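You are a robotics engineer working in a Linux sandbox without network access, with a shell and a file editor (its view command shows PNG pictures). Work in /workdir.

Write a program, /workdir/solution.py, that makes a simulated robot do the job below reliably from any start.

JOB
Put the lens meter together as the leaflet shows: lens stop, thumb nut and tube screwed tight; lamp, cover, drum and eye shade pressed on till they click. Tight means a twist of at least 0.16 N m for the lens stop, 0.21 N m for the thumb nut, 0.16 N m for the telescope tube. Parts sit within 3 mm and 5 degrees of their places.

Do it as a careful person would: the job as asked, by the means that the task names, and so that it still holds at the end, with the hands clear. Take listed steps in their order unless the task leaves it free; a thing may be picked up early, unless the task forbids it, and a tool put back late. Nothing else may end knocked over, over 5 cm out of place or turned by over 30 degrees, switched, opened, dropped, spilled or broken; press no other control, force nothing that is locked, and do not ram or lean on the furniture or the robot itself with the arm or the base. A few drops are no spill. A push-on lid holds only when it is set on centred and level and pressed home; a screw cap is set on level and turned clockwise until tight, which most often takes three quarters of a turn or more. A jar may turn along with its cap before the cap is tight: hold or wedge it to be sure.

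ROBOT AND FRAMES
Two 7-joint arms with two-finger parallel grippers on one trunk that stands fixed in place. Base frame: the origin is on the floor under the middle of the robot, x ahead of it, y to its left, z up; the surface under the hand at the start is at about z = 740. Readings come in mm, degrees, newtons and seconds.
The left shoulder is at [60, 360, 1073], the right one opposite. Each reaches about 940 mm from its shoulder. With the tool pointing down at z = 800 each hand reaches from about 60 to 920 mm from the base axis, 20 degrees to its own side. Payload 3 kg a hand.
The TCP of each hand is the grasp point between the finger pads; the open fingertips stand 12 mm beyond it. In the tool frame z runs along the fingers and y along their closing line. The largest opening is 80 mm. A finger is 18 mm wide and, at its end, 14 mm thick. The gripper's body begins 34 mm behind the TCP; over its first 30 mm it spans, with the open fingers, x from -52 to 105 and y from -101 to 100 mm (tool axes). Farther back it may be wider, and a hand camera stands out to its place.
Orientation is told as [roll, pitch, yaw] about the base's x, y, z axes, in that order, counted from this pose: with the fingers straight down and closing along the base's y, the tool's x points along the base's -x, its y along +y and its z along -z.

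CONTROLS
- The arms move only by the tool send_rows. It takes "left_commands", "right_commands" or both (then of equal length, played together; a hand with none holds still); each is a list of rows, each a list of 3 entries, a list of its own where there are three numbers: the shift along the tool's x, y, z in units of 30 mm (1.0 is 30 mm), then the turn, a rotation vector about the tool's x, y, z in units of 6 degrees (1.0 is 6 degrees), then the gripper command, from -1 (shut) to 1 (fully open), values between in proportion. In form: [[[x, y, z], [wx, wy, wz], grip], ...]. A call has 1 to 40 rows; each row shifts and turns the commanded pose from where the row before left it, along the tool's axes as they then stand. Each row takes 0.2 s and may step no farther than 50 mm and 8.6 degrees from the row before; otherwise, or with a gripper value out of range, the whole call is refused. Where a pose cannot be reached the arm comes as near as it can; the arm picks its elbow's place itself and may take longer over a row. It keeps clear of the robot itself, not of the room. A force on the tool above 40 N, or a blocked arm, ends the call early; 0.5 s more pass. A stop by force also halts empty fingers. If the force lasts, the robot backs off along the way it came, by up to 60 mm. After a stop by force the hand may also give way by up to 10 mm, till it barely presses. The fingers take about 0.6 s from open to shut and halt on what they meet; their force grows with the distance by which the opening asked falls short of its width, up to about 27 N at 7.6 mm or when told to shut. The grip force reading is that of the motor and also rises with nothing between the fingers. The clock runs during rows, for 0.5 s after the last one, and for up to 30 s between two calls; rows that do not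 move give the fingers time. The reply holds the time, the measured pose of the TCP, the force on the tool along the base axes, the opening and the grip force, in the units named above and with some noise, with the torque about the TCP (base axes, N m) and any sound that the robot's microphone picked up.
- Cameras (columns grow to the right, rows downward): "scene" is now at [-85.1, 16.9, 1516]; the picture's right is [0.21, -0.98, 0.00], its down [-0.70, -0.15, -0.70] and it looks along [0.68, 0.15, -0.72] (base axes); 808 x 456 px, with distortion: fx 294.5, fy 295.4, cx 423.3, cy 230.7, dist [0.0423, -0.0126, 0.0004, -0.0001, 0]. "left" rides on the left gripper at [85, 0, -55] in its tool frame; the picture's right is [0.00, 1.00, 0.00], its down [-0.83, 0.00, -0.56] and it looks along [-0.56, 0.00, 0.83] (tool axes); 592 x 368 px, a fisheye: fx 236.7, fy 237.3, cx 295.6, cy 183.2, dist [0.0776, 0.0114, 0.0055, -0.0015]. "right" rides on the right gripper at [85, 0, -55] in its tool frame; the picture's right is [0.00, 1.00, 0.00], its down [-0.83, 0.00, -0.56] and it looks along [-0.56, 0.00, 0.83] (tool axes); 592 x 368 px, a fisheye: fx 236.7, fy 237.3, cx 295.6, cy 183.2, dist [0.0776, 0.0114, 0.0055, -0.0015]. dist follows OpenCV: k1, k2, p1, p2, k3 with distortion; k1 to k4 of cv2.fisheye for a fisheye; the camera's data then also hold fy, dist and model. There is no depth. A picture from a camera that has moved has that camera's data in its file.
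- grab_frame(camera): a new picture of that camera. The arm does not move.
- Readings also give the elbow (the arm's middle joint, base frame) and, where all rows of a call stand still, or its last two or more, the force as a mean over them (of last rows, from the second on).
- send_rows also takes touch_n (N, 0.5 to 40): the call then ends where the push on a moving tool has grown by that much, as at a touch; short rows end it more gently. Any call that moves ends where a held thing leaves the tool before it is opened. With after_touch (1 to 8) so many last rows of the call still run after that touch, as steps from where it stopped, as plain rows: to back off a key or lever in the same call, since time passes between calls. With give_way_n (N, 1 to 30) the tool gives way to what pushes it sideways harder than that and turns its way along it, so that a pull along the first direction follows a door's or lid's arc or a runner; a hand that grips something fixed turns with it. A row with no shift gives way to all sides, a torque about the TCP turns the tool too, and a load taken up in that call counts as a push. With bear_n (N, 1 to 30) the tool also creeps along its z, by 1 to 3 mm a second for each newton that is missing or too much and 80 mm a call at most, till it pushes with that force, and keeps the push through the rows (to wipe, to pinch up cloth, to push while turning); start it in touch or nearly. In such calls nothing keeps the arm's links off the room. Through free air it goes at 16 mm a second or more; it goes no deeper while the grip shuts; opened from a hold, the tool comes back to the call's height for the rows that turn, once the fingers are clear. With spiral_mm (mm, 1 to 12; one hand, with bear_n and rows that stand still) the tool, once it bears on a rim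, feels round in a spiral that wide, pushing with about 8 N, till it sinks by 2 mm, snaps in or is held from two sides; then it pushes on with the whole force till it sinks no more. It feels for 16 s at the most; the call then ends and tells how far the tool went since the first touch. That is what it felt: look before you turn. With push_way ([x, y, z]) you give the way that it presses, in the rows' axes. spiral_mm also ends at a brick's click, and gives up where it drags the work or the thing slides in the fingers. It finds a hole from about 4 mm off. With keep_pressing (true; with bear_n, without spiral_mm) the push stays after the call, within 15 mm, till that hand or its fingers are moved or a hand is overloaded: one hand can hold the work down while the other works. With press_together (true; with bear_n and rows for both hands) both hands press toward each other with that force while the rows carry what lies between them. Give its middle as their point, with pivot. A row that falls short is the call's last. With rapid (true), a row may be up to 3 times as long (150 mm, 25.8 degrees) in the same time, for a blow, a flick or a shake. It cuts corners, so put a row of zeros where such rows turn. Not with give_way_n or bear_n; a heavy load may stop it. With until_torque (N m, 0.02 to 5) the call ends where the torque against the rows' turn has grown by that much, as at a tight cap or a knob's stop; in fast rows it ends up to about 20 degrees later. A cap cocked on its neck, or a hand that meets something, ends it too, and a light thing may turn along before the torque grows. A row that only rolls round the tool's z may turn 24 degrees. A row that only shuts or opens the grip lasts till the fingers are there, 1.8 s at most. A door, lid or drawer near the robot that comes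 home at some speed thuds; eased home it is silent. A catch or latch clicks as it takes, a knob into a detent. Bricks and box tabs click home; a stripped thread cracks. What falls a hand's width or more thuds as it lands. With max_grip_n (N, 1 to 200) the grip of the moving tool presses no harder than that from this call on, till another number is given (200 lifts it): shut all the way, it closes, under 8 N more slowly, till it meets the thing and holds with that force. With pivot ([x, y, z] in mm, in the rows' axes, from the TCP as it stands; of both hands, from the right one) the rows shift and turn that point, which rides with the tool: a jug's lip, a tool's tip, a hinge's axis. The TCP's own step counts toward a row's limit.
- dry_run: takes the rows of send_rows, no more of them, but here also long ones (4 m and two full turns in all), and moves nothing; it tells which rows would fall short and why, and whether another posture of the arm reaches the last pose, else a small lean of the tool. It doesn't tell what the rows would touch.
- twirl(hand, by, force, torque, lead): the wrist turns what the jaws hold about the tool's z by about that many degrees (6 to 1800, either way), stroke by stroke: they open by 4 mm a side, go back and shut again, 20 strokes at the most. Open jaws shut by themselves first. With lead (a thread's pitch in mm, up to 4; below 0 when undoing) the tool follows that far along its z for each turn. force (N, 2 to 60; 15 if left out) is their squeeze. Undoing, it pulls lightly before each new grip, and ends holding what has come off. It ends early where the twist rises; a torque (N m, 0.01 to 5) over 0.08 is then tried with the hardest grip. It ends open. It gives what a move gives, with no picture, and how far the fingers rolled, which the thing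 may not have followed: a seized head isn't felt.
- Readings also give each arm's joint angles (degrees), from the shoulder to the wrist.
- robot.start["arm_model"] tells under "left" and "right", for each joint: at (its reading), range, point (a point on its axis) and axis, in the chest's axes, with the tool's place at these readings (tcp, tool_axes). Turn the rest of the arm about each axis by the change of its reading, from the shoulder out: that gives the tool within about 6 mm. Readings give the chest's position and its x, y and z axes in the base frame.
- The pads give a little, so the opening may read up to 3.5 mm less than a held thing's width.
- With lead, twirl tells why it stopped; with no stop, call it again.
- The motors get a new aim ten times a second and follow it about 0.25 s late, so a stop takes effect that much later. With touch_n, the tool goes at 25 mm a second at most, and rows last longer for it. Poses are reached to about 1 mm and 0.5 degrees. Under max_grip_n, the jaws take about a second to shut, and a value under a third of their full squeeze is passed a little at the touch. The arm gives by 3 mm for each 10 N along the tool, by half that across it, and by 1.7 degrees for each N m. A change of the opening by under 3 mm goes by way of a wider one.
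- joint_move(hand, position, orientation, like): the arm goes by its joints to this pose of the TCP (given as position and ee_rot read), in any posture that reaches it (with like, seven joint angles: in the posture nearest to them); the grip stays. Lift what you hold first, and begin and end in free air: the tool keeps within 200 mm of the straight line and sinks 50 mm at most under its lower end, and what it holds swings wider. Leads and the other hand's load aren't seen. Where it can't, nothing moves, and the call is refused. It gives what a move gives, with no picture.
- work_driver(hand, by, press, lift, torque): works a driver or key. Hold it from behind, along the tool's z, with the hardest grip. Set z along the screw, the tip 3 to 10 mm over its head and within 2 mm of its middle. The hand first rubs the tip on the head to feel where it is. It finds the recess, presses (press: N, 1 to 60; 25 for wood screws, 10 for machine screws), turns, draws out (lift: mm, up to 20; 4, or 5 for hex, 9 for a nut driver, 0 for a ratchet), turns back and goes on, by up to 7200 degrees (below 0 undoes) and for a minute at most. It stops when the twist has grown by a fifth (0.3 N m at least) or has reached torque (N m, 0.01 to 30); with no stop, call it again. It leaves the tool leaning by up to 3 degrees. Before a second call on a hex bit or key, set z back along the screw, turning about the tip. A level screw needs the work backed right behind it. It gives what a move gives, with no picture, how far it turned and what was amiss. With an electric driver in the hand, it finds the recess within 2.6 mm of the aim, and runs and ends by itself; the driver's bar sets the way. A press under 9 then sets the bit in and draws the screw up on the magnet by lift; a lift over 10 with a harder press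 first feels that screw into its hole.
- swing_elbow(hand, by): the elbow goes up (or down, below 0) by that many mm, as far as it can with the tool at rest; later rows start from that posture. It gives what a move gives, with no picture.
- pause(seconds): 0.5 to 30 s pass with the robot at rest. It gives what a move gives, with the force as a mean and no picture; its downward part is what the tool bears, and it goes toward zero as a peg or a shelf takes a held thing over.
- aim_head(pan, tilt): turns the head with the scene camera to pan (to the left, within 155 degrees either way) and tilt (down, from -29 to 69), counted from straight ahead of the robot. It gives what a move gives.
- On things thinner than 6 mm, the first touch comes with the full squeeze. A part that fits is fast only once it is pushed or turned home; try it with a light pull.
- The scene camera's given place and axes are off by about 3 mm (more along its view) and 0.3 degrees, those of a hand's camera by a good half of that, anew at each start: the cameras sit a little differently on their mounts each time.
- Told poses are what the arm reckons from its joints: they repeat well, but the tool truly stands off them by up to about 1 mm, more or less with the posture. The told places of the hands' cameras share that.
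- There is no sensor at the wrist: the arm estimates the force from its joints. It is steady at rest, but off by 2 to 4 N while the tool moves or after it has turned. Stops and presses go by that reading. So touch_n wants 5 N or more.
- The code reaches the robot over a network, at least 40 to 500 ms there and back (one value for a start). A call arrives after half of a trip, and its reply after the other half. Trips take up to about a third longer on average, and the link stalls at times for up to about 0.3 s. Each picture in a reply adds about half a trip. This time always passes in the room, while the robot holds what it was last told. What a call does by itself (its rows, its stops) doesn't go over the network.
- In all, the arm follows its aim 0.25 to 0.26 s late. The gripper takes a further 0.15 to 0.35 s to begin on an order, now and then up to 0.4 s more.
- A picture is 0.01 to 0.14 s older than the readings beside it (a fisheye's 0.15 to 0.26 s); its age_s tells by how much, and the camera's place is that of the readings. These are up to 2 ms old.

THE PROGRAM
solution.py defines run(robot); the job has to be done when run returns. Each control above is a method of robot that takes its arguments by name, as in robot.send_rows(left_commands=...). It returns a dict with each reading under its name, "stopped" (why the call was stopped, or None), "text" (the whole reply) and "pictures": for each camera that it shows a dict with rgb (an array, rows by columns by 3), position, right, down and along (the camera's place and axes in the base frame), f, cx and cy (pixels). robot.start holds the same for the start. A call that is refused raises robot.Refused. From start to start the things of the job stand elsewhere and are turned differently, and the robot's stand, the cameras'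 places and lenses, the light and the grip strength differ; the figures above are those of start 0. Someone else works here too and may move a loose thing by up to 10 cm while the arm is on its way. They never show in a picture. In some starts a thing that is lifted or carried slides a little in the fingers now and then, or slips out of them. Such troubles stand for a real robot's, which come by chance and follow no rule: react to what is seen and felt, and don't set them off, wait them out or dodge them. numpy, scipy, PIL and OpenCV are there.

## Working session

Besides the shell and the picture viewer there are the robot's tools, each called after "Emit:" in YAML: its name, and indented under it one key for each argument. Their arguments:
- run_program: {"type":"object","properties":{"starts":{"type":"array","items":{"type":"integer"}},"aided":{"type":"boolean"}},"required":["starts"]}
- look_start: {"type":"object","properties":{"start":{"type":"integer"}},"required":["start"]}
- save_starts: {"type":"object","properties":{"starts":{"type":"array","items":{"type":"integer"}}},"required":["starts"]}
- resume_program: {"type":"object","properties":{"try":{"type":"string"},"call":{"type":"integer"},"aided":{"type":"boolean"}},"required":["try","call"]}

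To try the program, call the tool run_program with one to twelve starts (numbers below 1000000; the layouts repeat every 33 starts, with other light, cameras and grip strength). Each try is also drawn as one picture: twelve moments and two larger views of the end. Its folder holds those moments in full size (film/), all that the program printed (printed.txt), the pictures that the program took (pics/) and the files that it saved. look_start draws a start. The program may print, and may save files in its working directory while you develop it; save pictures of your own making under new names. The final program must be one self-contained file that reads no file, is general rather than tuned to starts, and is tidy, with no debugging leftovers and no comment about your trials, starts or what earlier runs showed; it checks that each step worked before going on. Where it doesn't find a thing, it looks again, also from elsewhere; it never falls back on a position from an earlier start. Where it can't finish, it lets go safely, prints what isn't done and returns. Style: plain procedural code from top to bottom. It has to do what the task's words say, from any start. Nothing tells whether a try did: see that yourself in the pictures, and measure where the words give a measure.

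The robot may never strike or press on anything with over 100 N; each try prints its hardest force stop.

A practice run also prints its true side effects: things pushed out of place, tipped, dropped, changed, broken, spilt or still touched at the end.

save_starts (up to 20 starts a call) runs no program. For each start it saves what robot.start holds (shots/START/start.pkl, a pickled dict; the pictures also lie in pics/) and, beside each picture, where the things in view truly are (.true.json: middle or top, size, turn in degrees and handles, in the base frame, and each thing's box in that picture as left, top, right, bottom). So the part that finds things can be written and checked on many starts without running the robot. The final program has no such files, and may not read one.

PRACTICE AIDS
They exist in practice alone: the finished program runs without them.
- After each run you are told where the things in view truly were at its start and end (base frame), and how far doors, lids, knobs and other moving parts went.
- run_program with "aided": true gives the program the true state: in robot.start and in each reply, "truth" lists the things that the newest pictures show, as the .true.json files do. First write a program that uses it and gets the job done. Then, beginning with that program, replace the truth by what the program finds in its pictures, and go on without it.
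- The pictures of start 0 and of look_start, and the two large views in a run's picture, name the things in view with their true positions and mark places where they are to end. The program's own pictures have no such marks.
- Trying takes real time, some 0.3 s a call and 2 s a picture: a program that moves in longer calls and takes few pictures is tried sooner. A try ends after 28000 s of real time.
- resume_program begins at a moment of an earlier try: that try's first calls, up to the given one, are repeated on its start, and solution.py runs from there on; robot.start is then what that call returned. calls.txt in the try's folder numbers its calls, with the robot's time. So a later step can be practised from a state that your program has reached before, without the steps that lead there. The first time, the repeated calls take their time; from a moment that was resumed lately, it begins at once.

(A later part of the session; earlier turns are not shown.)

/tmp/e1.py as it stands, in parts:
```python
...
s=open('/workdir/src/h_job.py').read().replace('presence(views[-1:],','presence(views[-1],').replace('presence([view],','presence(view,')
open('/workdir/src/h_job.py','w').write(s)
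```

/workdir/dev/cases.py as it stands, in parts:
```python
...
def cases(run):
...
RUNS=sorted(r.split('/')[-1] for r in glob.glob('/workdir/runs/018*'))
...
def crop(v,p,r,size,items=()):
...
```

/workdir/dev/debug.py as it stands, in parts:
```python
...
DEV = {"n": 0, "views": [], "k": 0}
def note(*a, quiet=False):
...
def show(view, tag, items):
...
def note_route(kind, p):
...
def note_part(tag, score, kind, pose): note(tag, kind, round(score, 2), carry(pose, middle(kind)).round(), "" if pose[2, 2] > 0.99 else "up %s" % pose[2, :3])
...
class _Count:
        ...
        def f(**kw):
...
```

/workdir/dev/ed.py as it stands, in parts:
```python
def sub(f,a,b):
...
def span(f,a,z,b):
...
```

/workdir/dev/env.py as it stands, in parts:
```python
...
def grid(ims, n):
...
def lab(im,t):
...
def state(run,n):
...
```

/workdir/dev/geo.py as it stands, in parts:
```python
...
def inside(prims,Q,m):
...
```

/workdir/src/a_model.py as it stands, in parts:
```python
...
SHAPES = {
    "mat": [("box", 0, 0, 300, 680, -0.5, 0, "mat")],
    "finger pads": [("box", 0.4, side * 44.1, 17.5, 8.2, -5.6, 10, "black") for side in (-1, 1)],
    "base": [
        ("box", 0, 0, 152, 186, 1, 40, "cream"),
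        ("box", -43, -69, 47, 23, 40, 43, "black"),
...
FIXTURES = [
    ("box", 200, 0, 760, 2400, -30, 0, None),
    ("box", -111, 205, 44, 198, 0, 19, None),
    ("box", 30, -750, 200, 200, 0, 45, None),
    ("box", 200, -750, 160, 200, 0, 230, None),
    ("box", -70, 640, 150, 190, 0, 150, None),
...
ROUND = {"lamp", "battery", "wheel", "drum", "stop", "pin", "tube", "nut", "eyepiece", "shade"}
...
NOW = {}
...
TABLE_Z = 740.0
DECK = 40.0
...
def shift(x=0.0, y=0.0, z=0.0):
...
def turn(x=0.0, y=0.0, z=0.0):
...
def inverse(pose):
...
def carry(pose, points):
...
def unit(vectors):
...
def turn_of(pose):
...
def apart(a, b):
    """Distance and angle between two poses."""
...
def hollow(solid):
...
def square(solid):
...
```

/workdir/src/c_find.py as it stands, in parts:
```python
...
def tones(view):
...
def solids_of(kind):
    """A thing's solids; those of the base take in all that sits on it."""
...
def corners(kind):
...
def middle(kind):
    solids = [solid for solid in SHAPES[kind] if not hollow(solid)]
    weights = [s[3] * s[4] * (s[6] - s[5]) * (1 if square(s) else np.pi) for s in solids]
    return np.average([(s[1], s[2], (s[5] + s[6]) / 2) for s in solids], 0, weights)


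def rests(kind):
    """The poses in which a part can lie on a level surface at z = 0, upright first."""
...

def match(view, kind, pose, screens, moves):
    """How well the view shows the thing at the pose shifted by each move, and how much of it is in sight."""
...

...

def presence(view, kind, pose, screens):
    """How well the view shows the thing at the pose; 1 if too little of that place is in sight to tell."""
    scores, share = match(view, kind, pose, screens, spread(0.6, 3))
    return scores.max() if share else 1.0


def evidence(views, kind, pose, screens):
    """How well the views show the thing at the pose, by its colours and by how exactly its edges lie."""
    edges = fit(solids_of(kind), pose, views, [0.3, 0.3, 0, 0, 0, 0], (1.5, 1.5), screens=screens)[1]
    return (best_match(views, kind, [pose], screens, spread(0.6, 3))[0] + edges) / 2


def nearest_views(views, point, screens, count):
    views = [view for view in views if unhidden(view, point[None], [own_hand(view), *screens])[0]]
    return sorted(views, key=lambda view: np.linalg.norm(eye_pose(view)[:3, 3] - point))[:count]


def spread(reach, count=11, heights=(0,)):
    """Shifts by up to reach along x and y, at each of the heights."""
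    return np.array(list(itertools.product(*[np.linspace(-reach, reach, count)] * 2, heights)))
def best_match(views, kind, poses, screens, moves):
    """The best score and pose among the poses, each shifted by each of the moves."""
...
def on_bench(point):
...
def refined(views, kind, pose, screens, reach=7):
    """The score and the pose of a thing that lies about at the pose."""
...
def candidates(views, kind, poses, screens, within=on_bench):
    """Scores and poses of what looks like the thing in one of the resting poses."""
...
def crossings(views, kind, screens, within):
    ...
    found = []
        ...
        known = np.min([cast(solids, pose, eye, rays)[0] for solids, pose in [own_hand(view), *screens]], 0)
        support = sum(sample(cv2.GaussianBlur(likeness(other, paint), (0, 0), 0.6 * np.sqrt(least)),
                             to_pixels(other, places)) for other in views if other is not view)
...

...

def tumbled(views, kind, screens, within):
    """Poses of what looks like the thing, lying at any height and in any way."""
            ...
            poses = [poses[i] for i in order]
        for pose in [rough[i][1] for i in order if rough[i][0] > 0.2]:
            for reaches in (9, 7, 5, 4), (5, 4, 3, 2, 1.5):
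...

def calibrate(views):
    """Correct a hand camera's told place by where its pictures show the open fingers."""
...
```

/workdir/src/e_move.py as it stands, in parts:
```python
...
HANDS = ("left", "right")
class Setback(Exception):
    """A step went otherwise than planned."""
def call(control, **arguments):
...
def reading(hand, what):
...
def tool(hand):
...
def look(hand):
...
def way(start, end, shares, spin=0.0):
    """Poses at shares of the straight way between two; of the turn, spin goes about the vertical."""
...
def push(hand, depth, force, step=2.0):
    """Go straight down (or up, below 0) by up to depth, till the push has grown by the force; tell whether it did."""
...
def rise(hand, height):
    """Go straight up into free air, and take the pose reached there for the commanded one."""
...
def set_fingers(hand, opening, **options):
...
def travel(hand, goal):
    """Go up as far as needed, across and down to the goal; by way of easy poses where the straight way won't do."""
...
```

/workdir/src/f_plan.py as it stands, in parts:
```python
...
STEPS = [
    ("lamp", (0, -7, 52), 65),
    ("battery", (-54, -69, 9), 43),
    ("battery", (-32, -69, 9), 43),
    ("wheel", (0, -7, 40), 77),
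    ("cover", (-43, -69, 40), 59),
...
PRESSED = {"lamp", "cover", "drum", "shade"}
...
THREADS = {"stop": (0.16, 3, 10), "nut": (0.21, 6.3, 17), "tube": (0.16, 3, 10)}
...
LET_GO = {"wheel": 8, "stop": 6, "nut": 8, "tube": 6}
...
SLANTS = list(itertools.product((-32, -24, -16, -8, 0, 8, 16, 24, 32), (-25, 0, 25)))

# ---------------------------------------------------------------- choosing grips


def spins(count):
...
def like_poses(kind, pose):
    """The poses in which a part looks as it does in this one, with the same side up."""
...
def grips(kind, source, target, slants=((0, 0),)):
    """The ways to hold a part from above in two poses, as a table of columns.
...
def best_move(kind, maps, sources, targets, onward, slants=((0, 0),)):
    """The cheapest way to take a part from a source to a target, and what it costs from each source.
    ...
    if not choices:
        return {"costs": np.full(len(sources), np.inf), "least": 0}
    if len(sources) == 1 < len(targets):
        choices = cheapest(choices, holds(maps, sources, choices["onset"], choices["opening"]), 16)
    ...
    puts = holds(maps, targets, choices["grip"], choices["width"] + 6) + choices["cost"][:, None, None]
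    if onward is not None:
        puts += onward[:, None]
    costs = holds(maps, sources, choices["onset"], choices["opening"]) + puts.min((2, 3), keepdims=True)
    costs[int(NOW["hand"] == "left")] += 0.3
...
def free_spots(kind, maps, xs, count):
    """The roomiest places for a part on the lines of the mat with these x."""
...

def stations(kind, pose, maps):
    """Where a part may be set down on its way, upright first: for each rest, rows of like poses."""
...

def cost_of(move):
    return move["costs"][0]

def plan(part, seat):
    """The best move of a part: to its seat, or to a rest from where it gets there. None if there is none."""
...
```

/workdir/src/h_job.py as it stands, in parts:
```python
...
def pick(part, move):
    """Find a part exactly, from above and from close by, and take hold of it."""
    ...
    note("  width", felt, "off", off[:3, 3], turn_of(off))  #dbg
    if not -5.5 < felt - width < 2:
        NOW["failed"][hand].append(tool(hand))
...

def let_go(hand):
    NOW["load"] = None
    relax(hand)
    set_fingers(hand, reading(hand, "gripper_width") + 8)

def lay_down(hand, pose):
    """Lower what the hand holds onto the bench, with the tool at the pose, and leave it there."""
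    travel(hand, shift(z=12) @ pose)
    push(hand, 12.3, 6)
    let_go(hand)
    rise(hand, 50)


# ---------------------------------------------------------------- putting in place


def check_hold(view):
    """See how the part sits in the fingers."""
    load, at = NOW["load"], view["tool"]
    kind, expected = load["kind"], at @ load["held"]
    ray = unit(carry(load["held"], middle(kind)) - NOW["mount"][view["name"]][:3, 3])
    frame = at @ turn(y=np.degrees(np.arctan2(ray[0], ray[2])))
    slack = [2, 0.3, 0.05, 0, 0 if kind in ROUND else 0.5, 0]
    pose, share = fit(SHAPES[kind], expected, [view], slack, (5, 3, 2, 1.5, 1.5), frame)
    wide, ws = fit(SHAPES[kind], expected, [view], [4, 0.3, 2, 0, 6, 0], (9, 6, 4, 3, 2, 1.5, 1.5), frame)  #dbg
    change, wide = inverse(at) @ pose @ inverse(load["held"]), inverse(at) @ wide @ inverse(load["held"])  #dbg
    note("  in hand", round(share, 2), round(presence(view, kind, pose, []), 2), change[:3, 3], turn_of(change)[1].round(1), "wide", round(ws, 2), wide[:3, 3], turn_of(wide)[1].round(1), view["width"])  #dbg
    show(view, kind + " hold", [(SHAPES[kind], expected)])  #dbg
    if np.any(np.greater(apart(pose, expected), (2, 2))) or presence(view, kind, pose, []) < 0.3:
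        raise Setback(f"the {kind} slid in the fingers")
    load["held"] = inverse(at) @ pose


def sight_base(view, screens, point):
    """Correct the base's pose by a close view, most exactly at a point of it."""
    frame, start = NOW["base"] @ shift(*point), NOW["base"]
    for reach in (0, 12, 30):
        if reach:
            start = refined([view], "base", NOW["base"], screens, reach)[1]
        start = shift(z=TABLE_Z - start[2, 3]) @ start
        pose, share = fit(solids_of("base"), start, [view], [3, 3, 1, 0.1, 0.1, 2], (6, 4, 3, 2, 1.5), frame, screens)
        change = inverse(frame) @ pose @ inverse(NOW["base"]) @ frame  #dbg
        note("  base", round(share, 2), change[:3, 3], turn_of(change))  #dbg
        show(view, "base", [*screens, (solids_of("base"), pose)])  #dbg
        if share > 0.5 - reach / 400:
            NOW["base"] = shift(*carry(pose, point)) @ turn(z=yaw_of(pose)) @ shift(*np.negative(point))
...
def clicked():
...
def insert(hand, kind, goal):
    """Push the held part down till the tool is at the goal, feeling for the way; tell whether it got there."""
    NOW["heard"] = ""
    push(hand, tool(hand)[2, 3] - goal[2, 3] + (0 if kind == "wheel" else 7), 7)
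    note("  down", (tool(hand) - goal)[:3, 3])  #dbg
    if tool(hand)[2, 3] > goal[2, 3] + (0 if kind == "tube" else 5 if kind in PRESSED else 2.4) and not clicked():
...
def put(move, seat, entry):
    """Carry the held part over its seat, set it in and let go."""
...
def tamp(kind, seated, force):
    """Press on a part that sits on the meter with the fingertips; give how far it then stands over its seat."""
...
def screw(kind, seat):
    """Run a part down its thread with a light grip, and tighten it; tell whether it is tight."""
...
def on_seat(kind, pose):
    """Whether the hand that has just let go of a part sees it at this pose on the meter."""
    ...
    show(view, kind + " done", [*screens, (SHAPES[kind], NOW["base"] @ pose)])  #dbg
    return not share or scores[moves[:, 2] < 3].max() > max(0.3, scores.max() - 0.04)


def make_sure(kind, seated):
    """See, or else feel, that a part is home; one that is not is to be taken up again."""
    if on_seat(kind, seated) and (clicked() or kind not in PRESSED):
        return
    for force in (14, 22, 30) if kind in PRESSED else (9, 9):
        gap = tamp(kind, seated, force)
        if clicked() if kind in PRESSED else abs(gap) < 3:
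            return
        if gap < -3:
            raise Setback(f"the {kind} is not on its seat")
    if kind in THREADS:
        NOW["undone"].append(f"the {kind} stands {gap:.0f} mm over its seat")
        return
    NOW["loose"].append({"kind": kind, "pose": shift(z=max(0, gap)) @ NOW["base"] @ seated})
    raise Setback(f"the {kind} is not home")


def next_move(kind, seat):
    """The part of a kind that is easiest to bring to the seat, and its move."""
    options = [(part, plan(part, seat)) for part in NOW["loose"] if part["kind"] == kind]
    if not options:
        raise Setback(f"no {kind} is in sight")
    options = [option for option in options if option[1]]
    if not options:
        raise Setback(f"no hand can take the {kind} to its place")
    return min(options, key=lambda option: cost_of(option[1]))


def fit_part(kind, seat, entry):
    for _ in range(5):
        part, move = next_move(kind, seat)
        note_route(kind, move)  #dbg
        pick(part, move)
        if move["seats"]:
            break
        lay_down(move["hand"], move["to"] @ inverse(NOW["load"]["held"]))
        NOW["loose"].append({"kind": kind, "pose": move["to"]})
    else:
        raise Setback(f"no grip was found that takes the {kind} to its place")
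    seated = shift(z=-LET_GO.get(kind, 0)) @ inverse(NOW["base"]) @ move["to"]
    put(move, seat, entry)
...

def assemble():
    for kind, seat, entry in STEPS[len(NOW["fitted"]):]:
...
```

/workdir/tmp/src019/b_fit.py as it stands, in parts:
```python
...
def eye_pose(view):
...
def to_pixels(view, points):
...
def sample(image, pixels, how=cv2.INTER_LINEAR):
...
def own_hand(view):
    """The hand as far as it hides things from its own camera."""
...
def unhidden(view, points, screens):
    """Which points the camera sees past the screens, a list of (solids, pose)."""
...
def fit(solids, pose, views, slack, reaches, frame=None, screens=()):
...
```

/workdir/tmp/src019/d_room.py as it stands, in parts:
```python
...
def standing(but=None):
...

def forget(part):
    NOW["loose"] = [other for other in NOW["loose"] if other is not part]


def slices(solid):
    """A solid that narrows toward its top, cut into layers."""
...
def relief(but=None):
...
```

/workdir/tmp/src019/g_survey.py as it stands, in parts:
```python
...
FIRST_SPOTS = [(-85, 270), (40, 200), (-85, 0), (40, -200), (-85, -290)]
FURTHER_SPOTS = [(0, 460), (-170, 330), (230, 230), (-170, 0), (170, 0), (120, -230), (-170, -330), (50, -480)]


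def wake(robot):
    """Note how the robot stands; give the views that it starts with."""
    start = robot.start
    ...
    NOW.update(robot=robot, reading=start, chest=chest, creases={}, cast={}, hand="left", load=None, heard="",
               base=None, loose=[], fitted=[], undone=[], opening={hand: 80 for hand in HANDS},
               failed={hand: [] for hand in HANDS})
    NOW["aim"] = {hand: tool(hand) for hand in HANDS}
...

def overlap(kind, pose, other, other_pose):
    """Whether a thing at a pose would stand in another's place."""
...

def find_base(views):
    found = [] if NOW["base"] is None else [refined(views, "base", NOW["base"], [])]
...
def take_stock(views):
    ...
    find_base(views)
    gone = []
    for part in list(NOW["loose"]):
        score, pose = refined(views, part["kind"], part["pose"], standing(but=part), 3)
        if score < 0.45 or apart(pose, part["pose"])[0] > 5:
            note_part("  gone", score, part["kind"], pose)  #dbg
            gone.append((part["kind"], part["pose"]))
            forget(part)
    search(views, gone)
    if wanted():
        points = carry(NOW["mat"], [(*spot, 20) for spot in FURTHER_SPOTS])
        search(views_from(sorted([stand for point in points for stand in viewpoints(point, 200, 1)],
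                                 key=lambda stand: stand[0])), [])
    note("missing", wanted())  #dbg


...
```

```bash
cd /workdir/dev && cat > _e.py <<'EOF'
from ed import *
# ---- finder
sub('c_find.py','''    weights = [s[3] * s[4] * (s[6] - s[5]) * (1 if square(s) else np.pi) for s in solids]
''','''    weights = [s[3] * s[4] * (s[6] - s[5]) * (1 if square(s) else np.pi) * (1 + (s[7] == "brass")) for s in solids]
''')
sub('c_find.py','''def match(view''','''def nearest_rest(kind, pose):
    return max(rests(kind), key=lambda rest: rest[2, :3] @ pose[2, :3])


def match(view''')
span('c_find.py','def presence(','def nearest_views','''def evidence(views, kind, pose, screens):
    """How well the views show the thing at the pose, by its colours and by how exactly its edges lie."""
    edges = fit(solids_of(kind), pose, views, [0.3, 0.3, 0, 0, 0, 0], (1.5, 1.5), screens=screens)[1]
    return (best_match(views, kind, [pose], screens, spread(0.6, 3))[0] + edges) / 2


def presence(view, kind, pose, screens):
    """How well one view shows the thing at the pose; 1 if too little of that place is in sight to tell."""
    scores, share = match(view, kind, pose, screens, spread(0.6, 3))
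    return max(scores.max(), evidence([view], kind, pose, screens)) if share else 1.0


''')
span('c_find.py','''        for pose in [rough[i][1] for i in order''','def calibrate','''        found += [freed(views, kind, rough[i][1], screens, (9, 7, 5, 4)) for i in order if rough[i][0] > 0.2]
    return found


def ticks(views, pose, height):
    """How plainly the wheel's rim shows ticks at this height."""
    t = np.radians(np.arange(360))
    ring, total = carry(pose, np.c_[28 * np.cos(t), 28 * np.sin(t), height + 0 * t]), 0.0
    for view in views:
        light = sample(tones(view), to_pixels(view, ring)[None])[0, :, 0]
        facing = (unit(eye_pose(view)[:3, 3] - ring) * unit(ring - ring.mean(0))).sum(1)
        seen = unhidden(view, ring, [own_hand(view), *standing()]) & (facing > 0.3)
        total += abs(2 * light - np.roll(light, 4) - np.roll(light, -4))[seen].sum()
    return total


def settled(views, kind, pose):
    """A freely fitted pose with the right side up, evened out if the part lies about flat."""
    if ticks(views, pose, 9) > ticks(views, pose, 3) if kind == "wheel" else kind == "table" and pose[2, 2] < 0:
        pose = pose @ shift(*2 * middle(kind)) @ turn(y=180)
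    if kind in ROUND:
        pose = pose @ turn(z=np.degrees(np.arctan2(-pose[2, 1], -pose[2, 0])))
    tilt = np.cross(pose[2, :3], nearest_rest(kind, pose)[2, :3])
    if np.linalg.norm(np.cross(corners(kind) - middle(kind), tilt), axis=1).max() < 3:
        pose = pose @ shift(*middle(kind)) @ turn(*-np.degrees(tilt)) @ shift(*-middle(kind))
    height = carry(pose, corners(kind))[:, 2].min() - TABLE_Z
    return shift(z=-height if height < 2 else DECK - height if abs(height - DECK + 1) < 3 else 1) @ pose


''')
sub('c_find.py','''def tumbled(''','''def freed(views, kind, pose, screens, reaches):
    """The pose fitted with no surface taken for granted."""
    frame = shift(*carry(pose, middle(kind)))
    return fit(SHAPES[kind], pose, views, [4, 4, 4, 12, 12, 12], reaches, frame, screens)[0]


def tumbled(''')
# ---- survey
sub('g_survey.py','''base=None, loose=[], fitted=[], undone=[], opening={hand: 80 for hand in HANDS},
               failed={hand: [] for hand in HANDS})''','''mat=None, base=None, loose=[], traces=[], placed=None, fitted=[], undone=[],
               opening={hand: 80 for hand in HANDS}, failed={hand: [] for hand in HANDS})''')
sub('d_room.py','''def forget(part):
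    NOW["loose"] = [other for other in NOW["loose"] if other is not part]
''','''def forget(part):
    """Strike a part from the loose ones, and keep a trace of where it was."""
    NOW["loose"] = [other for other in NOW["loose"] if other is not part]
    NOW["traces"].insert(0, (part["kind"], carry(part["pose"], middle(part["kind"]))))
''')
span('g_survey.py','def overlap(','def find_base','''def inside(solids, points):
    found = np.zeros(len(points), bool)
    for solid in solids:
        _, x, y, a, b, bottom, top, _ = solid
        east, north, up = abs(points - [x, y, (bottom + top) / 2]).T
        within = (east < a / 2) & (north < b / 2) if square(solid) else np.hypot(east, north) < (a + b) / 2
        found[within & (up < (top - bottom) / 2)] = not hollow(solid)
    return found


def taken(kind, pose):
    """Whether the room that a part needs at the pose is taken by the bench, the meter or a part already known."""
    low, high = corners(kind).min(0), corners(kind).max(0)
    points = np.array(list(itertools.product(*np.linspace(low + 1, high - 1, 12).T)))
    points = carry(pose, points[inside(SHAPES[kind], points)])
    return any(inside(solids, carry(inverse(at), points)).mean() > 0.2
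               for solids, at in [(FIXTURES[:2], NOW["mat"]), *standing()])


def wanted():
    """The kinds of the parts that are neither on the meter nor known to lie anywhere."""
    kinds = [kind for kind, _, _ in STEPS[len(NOW["fitted"]) + (NOW["placed"] is not None):]]
    for part in NOW["loose"]:
        kinds.remove(part["kind"])
    return kinds


def sightings(views, fallen, within=on_bench):
    """Score, kind and pose of what looks like a wanted part on the bench, upright or else fallen, best first."""
    found = []
    for kind in sorted(set(wanted())):
        poses = [shift(z=TABLE_Z) @ rest for rest in rests(kind)[:None if fallen else 1]]
        found += [(score, kind, pose) for score, pose in candidates(views, kind, poses, standing(), within)]
    return sorted(found, key=lambda entry: -entry[0])


def adopt(found, least):
    for score, kind, pose in sorted(found, key=lambda entry: -entry[0]):
        if score > least and kind in wanted() and not taken(kind, pose):
            NOW["loose"].append({"kind": kind, "pose": pose})
            note_part("found", score, kind, pose)  #dbg


def close_sightings(views, point):
    """Like sightings, in close views around a point, for parts that lie in any way."""
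    def within(place):
        return on_bench(place) and np.linalg.norm((place - point)[:2]) < 100

    screens = standing()
    found = [(kind, pose) for score, kind, pose in sightings(views, True, within) if score > 0.3]
    askew = [(kind, pose) for kind in sorted(set(wanted())) for pose in tumbled(views, kind, screens, within)]
    found += [(kind, freed(views, kind, pose, screens, (5, 4, 3, 2, 1.5))) for kind, pose in found + askew]
    found = [(evidence(views, kind, pose, screens), kind, pose) for kind, pose in found]
    return [(score, kind, settled(views, kind, pose)) for score, kind, pose in found if score > 0.35]


def search(leads):
    """Look closely at each lead, a kind and a point, while that kind is wanted."""
    visited = []
    for kind, point in leads:
        if kind in wanted() and all(np.linalg.norm(point - old) > 45 for old in visited):
            note("  inspect", point, DEV["n"])  #dbg
            visited.append(point)
            views = views_from(viewpoints(point, 100, 3))
            found = close_sightings(views, point)
            [note_part("     maybe", *f) for f in sorted(found, key=lambda e: -e[0])[:2]]  #dbg
            adopt(found, 0.48)


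def hints(views):
    """The strong and the weak leads that the views give."""
    found = [(score, kind, carry(pose, middle(kind))) for score, kind, pose in sightings(views, True)
             if score > 0.33 and not taken(kind, pose)]
    [note("     lead", round(f[0], 2), *f[1:]) for f in found[:3]]  #dbg
    return [entry[1:] for entry in found if entry[0] > 0.5], [entry[1:] for entry in found if entry[0] <= 0.5][:5]


''')
span('g_survey.py','    gone = []','    note("missing"','''    for part in list(NOW["loose"]):
        score, pose = refined(views, part["kind"], part["pose"], standing(but=part), 3)
        if score < 0.45 or apart(pose, part["pose"])[0] > 5:
            note_part("  gone", score, part["kind"], pose)  #dbg
            forget(part)
    strong, weak = hints(views)
    on_meter = [(kind, carry(NOW["base"], spot)) for kind in wanted() for spot in METER_SPOTS]
    search(strong + NOW["traces"] + weak + on_meter)
    if wanted():
        points = carry(NOW["mat"], [(*spot, 20) for spot in FURTHER_SPOTS])
        stands = sorted([stand for point in points for stand in viewpoints(point, 200, 1)], key=lambda stand: stand[0])
        search(sum(hints(views_from(stands)), []))
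''')
sub('g_survey.py','''(-170, -330), (50, -480)]
''','''(-170, -330), (50, -480)]

# Spots of the meter that a hand looks at for a part that fell onto it.
METER_SPOTS = [(0, -48, 50), (-58, 45, 55), (58, 50, 55), (0, 35, 145)]
''')
sub('c_find.py','''        support = sum(sample(cv2.GaussianBlur''','''        support = sum(sample(cv2.GaussianBlur''')
# ---- planner
span('f_plan.py','def stations(','def cost_of','''def spread_over(kind, rest, spots):
    """Rows of like poses for a part in a rest, on each of the spots and turned every way."""
    rest = shift(*-carry(rest, middle(kind))[:2]) @ rest
    yaws = spins(36)[:36 // len(like_poses(kind, rest)):2]
    return np.array([like_poses(kind, shift(*spot) @ yaw @ rest) for spot in spots for yaw in yaws])


def stations(kind, pose, maps):
    """Where a part may be set down on its way, upright first: for each rest, rows of like poses."""
    standing_up, *lying = rests(kind)
    spots, useful = free_spots(kind, maps, MAT_LINES, 3), [standing_up]
    if pose[2, 2] < 0.8:
        spots = spots[:2] + free_spots(kind, maps, [-136], 2)
        if not grips(kind, pose, standing_up):
            useful += [rest for rest in lying if grips(kind, rest, standing_up) and grips(kind, pose, rest)]
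        useful.append(max(lying, key=lambda rest: rest[2, :3] @ pose[2, :3]))
    return [spread_over(kind, rest, spots) for rest in useful if spots]


''')
sub('f_plan.py','''
# ---------------------------------------------------------------- choosing grips''','''
# The lines of the mat, by their x, on which parts are set down.
MAT_LINES = range(-110, 130, 15)

# ---------------------------------------------------------------- choosing grips''')
span('f_plan.py','def plan(',None,'''def plan(part, seat, due=True):
    """The best move of a part: to its seat if it is due, or to a rest from where it gets there; else None."""
    kind, pose, maps = part["kind"], part["pose"], relief(but=part)
    here = like_poses(kind, pose)[None]
    goals = [(like_poses(kind, NOW["base"] @ shift(*seat) @ shift(z=LET_GO.get(kind, 0)))[None], None)]
    lies_flat = nearest_rest(kind, pose)[2, :3] @ pose[2, :3] > 0.9995
    best = best_move(kind, maps, here, *goals[0]) if due and lies_flat else NO_MOVE
    if not cost_of(best) < min(best["least"] + 5, 11):
        for there in stations(kind, pose, maps):
            goals.append((there, 3 + np.min([best_move(kind, maps, there, *goal)["costs"] for goal in goals], 0)))
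            best = min(best, best_move(kind, maps, here, *goals[-1]), key=cost_of)
    if cost_of(best) > 24 and goals[1:]:
        best = min(best, best_move(kind, maps, here, *goals[-1], SLANTS), key=cost_of)
    return best if cost_of(best) < np.inf else None
''')
sub('f_plan.py','''        return {"costs": np.full(len(sources), np.inf), "least": 0}
''','''        return dict(NO_MOVE, costs=np.full(len(sources), np.inf))
''')
sub('f_plan.py','''MAT_LINES = range(-110, 130, 15)
''','''MAT_LINES = range(-110, 130, 15)

NO_MOVE = {"costs": [np.inf], "least": 0}
''')
sub('f_plan.py','''    if onward is not None:
        puts += onward[:, None]
''','''    steepness = np.degrees(np.arccos(np.clip(-choices["grip"][:, 2, 2], -1, 1)))
    puts += np.maximum(0, steepness - 40)[:, None, None] / 2 if onward is None else onward[:, None]
''')
# ---- job
span('h_job.py','    if not -5.5 < felt - width < 2:','def let_go','''    slanted = move["opening"] > width + 9
    if not -5.5 < felt - width < (7 if slanted else 2):
        NOW["failed"][hand].append(tool(hand))
        set_fingers(hand, max(felt, width) + 8)
        raise Setback(f"the fingers did not shut on the {kind} as meant")
    off = shift(off[0, 3], 0, off[2, 3]) @ turn(y=turn_of(off)[1])
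    NOW["load"] = {"kind": kind, "width": felt, "held": off @ inverse(move["grip"])}
    if slanted:
        rise(hand, 12)
        view, helds = look(hand), off @ inverse(way(move["grip"], move["onset"], np.linspace(0, 1, 13)))
        scores = [evidence([view], kind, view["tool"] @ held, []) - 0.004 * i for i, held in enumerate(helds)]
        NOW["load"]["held"] = helds[np.argmax(scores)]
        note("  slant", np.array(scores))  #dbg
    show(look(hand), kind + " held", [(SHAPES[kind], tool(hand) @ NOW["load"]["held"])])  #dbg


''')
span('h_job.py','def lay_down(','def sight_base','''def lay_down(hand, pose):
    """Lower the held part onto the bench at the pose, and leave it there."""
    kind = NOW["load"]["kind"]
    travel(hand, shift(z=14) @ pose @ inverse(NOW["load"]["held"]))
    push(hand, 14.3, 6)
    let_go(hand)
    NOW["loose"].append({"kind": kind, "pose": pose})
    rise(hand, 50)


def set_aside(hand):
    """Lay the held part on a free spot of the mat, the same way up as it is held."""
    kind, held, maps = NOW["load"]["kind"], NOW["load"]["held"], relief()
    spots = free_spots(kind, maps, MAT_LINES, 3) + free_spots(kind, maps, [-136], 2)
    poses = spread_over(kind, nearest_rest(kind, tool(hand) @ held), spots).reshape(-1, 4, 4)
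    costs = trouble(hand, maps, poses @ inverse(held), NOW["load"]["width"] + 8) + np.linspace(0, 5, len(poses))
    if not np.isfinite(costs).any():
        raise Setback(f"there is no room to lay the {kind} down")
    lay_down(hand, poses[costs.argmin()])


# ---------------------------------------------------------------- putting in place


def check_hold(view):
    """See how the part sits in the fingers, and allow for it if it has slid down."""
    load, at = NOW["load"], view["tool"]
    kind, expected = load["kind"], at @ load["held"]
    ray = unit(carry(load["held"], middle(kind)) - NOW["mount"][view["name"]][:3, 3])
    if at[2, :3] @ ray > -0.87:
        slides = np.arange(0, 10.1, 0.5)
        scores = np.array([evidence([view], kind, shift(z=-slide) @ expected, []) for slide in slides])
        if scores.max() > scores[:2].max() + 0.1:
            expected = shift(z=-slides[scores.argmax()]) @ expected
            note("  SLID", slides[scores.argmax()], scores[0].round(2), scores.max().round(2))  #dbg
    frame = at @ turn(y=np.degrees(np.arctan2(ray[0], ray[2])))
    slack = [2, 0.3, 0.05, 0, 0 if kind in ROUND else 0.5, 0]
    pose = fit(SHAPES[kind], expected, [view], slack, (5, 3, 2, 1.5, 1.5), frame)[0]
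    change = inverse(at) @ pose @ inverse(load["held"])  #dbg
    note("  in hand", round(presence(view, kind, pose, []), 2), change[:3, 3], turn_of(change)[1].round(1), view["width"])  #dbg
    show(view, kind + " hold", [(SHAPES[kind], pose)])  #dbg
    if np.any(np.greater(apart(pose, expected), (2.5, 3))) or presence(view, kind, pose, []) < 0.27:
        raise Setback(f"the {kind} sits askew in the fingers")
    load["held"] = inverse(at) @ pose


''')
sub('h_job.py','''    push(hand, tool(hand)[2, 3] - goal[2, 3] + (0 if kind == "wheel" else 7), 7)
''','''    beyond = 0 if kind == "wheel" else 7 if kind in PRESSED or kind in THREADS else 3
    push(hand, tool(hand)[2, 3] - goal[2, 3] + beyond, 7)
''')
sub('h_job.py','''            let_go(hand)
            rise(hand, 40)
''','''            NOW["placed"] = shift(z=-LET_GO.get(kind, 0)) @ seated
            let_go(hand)
            rise(hand, 40)
''')
span('h_job.py','def make_sure(','def assemble','''def make_sure(kind, seated):
    """See, or else feel, that a part is home; one that is not is to be looked for and taken up again."""
    if on_seat(kind, seated) and (clicked() or kind not in PRESSED):
        return
    for force in (14, 22, 30) if kind in PRESSED else (9, 9):
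        gap = tamp(kind, seated, force)
        if clicked() if kind in PRESSED else abs(gap) < 3:
            return
        if gap < -3:
            break
    if kind in THREADS and gap > 0:
        NOW["undone"].append(f"the {kind} stands {gap:.0f} mm over its seat")
        return
    NOW["placed"] = None
    NOW["traces"].insert(0, (kind, carry(NOW["base"] @ seated, (0, 0, corners(kind)[:, 2].max()))))
    raise Setback(f"the {kind} is not home")


def next_move(kind, seat):
    """The part of a kind that is easiest to bring to the seat, or else a neighbour in its way, and its move."""
    parts = [part for part in NOW["loose"] if part["kind"] == kind]
    if not parts:
        raise Setback(f"no {kind} is in sight")
    options = [option for option in [(part, plan(part, seat)) for part in parts] if option[1]]
    if options:
        return min(options, key=lambda option: cost_of(option[1]))
    for other in sorted(NOW["loose"], key=lambda other: apart(other["pose"], parts[0]["pose"])[0]):
        if other["kind"] != kind and apart(other["pose"], parts[0]["pose"])[0] < 110:
            move = plan(other, next(step[1] for step in STEPS if step[0] == other["kind"]), due=False)
            if move:
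                return other, move
    raise Setback(f"no hand can take the {kind} to its place")


def bring(kind, seat, entry):
    """Get a part of the kind onto its seat."""
    for part in [part for part in NOW["loose"] if part["kind"] == kind and kind not in PRESSED]:
        off = inverse(NOW["base"] @ shift(*seat)) @ like_poses(kind, part["pose"])
        if any(np.all(np.less(apart(pose, np.eye(4)), (2.5, 6))) for pose in off):
            forget(part)
            NOW["placed"] = shift(*seat)
            return
    for _ in range(5):
        part, move = next_move(kind, seat)
        note_route(part["kind"], move)  #dbg
        pick(part, move)
        if move["seats"]:
            put(move, seat, entry)
            return
        lay_down(move["hand"], move["to"])
    raise Setback(f"no grip was found that takes the {kind} to its place")


def fit_part(kind, seat, entry):
    if NOW["placed"] is None:
        bring(kind, seat, entry)
    tight = kind not in THREADS or screw(kind, seat)
    make_sure(kind, NOW["placed"])
    if not tight:
        NOW["undone"].append(f"the {kind} is not felt to be tight")
    NOW["fitted"].append((kind, seat))
    NOW.update(placed=None, traces=[], failed={hand: [] for hand in HANDS})


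def recover():
    """Lay down what the hand still holds, and get it clear."""
    hand = NOW["hand"]
    for _ in range(3):
        with contextlib.suppress(Setback):
            call("pause", seconds=1)
            width = float(reading(hand, "gripper_width"))
            if NOW["load"] and width > 2:
                NOW["load"]["width"] = width
                set_aside(hand)
            else:
                NOW["load"], NOW["opening"][hand] = None, width
                rise(hand, 50)
            return
    NOW["load"] = None
    push(hand, tool(hand)[2, 3] - TABLE_Z - 14, 7, 4)
    let_go(hand)
    rise(hand, 50)


''')
sub('h_job.py','''    return not share or scores''','''    return scores''')
EOF
python _e.py && cat > u2.py <<'EOF'
from cases import *
ALL=pickle.load(open('/workdir/tmp/cases.pkl','rb')); part=int(sys.argv[1]); out=[]; kinds=sys.argv[2:]
for r in RUNS[part::2]:
    V,S=load(r)
    for c in [c for c in ALL if c['run']==r and (not kinds or c['kind'] in kinds)]:
        state(r,c['n']); NOW['placed']=None; k=c['kind']; wanted=lambda:[k]; import env; env.wanted=wanted; NOW['loose']=[p for p in NOW['loose'] if not p.get('fake')]
        vs=[V[n] for n in c['views']]; t=time.time()
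        F=sorted(close_sightings(vs,c['points'][-1]),key=lambda e:-e[0])
        out.append(dict(c,F=[(s,P,taken(k,P)) for s,_,P in F],t=time.time()-t))
        pickle.dump(out,open(f'/workdir/tmp/u2_{part}.pkl','wb'))
EOF
(OMP_NUM_THREADS=1 python u2.py 0 wheel lamp & OMP_NUM_THREADS=1 python u2.py 1 wheel lamp; wait); cat > u3.py <<'EOF'
from cases import *
U=pickle.load(open('/workdir/tmp/u2_0.pkl','rb'))+pickle.load(open('/workdir/tmp/u2_1.pkl','rb'))
def best(c): return ([f for f in c['F'] if not f[2]]+[(0,None,0)])[0]
def sheet(cs,size=110,cols=5):
    ims=[]
    for r in sorted({c['run'] for c in cs}):
        V,S=load(r)
        for c in [c for c in cs if c['run']==r]:
            state(r,c['n']); s,P,_=best(c); k=c['kind']; p=c['points'][-1]; rr=np.linalg.norm(corners(k)-middle(k),axis=1).max()+8
            if c['views']: ims.append(lab(np.hstack([crop(V[n],p,rr,size,[(SHAPES[k],P)] if s and i else []) for i,n in enumerate(c['views'])]),f"{r[9:]} {c['n']} {k} {s:.2f} "+(f"{np.degrees(np.arccos(min(1,max(-1,P[2,2])))):.0f}" if s else '')))
    cv2.imwrite('/workdir/tmp/a.png',grid(ims,cols))
EOF
python -c "
from u3 import *
sheet([c for c in U if c['kind']=='wheel'],150,3); print([(round(best(c)[0],2),best(c)[1][2,2].round(3),round(c['t'])) for c in U if c['kind']=='lamp' and best(c)[0]])"
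```

```text
[(np.float64(0.77), np.float64(0.154), 10), (np.float64(0.59), np.float64(-1.0), 12), (np.float64(0.64), np.float64(0.153), 11), (np.float64(0.69), np.float64(0.154), 7), (np.float64(0.64), np.float64(0.154), 3), (np.float64(0.74), np.float64(1.0), 11), (np.float64(0.75), np.float64(0.154), 9), (np.float64(0.75), np.float64(0.154), 5)]
```

View /workdir/tmp/a.png

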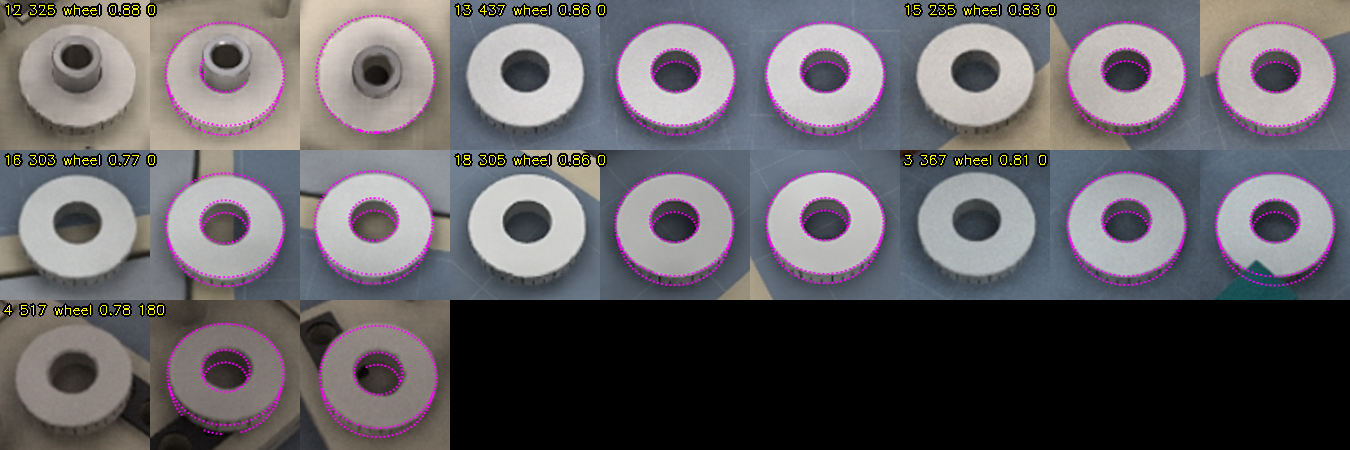

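```bash
cd /workdir && wc -l src/*.py && ls dev
```

```text
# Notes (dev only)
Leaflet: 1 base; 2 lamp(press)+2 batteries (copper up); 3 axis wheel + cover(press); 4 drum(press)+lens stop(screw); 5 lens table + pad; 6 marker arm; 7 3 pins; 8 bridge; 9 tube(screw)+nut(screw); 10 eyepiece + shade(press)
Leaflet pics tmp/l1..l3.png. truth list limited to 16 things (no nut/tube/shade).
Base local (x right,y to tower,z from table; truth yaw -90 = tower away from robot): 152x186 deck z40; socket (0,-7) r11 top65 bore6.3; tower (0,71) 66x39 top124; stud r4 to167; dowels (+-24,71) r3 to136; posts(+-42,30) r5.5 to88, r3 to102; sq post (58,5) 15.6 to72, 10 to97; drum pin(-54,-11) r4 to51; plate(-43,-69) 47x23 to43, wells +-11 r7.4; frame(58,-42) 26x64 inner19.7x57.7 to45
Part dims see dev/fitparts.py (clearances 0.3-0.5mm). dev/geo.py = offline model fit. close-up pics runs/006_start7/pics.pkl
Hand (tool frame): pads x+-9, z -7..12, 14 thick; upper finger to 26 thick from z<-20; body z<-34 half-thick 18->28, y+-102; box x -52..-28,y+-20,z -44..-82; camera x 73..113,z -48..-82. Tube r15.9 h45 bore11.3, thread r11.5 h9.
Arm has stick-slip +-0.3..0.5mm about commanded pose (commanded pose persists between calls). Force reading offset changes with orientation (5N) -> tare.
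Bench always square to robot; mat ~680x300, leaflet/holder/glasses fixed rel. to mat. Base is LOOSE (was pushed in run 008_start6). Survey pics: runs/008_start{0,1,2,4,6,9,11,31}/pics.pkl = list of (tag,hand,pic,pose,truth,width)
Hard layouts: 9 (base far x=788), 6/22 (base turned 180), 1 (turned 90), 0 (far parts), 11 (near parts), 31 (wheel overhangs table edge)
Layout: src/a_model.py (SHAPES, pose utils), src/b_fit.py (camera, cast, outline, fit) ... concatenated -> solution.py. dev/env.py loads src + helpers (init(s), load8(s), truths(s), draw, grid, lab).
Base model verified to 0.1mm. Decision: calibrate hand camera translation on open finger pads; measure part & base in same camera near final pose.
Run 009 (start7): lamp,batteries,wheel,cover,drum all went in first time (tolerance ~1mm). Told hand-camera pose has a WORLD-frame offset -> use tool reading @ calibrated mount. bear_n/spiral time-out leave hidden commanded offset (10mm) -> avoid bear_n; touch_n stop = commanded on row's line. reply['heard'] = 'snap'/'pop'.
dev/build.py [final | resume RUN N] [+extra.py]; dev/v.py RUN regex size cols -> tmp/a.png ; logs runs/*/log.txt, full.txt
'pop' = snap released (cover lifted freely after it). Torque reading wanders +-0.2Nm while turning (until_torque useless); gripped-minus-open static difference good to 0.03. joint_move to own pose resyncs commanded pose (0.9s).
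Stop: lead 2mm, rests at z58.5, home z53 after ~1050deg; 12N grip slips at ~0.27Nm. Table OK at first go. Fingertip press 6N gave 'snap' on cover.
Planner NONE cases (hand body vs base/leaflet): 5,6,11,12,18,20,22,25,29 arm; 8,14 pad; 10 cover; 11 drum; 21 battery/table; 24,25,29 pin; 29,30 table; 25 eyepiece (dev/t8.py S.. ; dev/t11.py S:kind draws). Ideas: shallow grips, skewed grips, roll, push, move base.
  183 src/a_model.py
  233 src/b_fit.py
  361 src/c_find.py
  176 src/d_room.py
  207 src/e_move.py
  224 src/f_plan.py
  203 src/g_survey.py
  406 src/h_job.py
 1993 total
_e.py
_t.py
build.py
c.py
cases.py
debug.py
drop.py
ed.py
env.py
f2.py
f3.py
f4.py
fitbase.py
fitparts.py
geo.py
h1.py
ins.py
lib0.py
mkcases.py
mock.py
mv0.py
n1.py
np1.py
p1.py
q.py
show.py
sl.py
t1.py
t10.py
t11.py
t12.py
t13.py
t14.py
t2.py
t3.py
t4.py
t5.py
t6.py
t7.py
t8.py
t9.py
u1.py
u2.py
u3.py
v.py
x1.py
x2.py
x3.py
x4.py
x5.py
```

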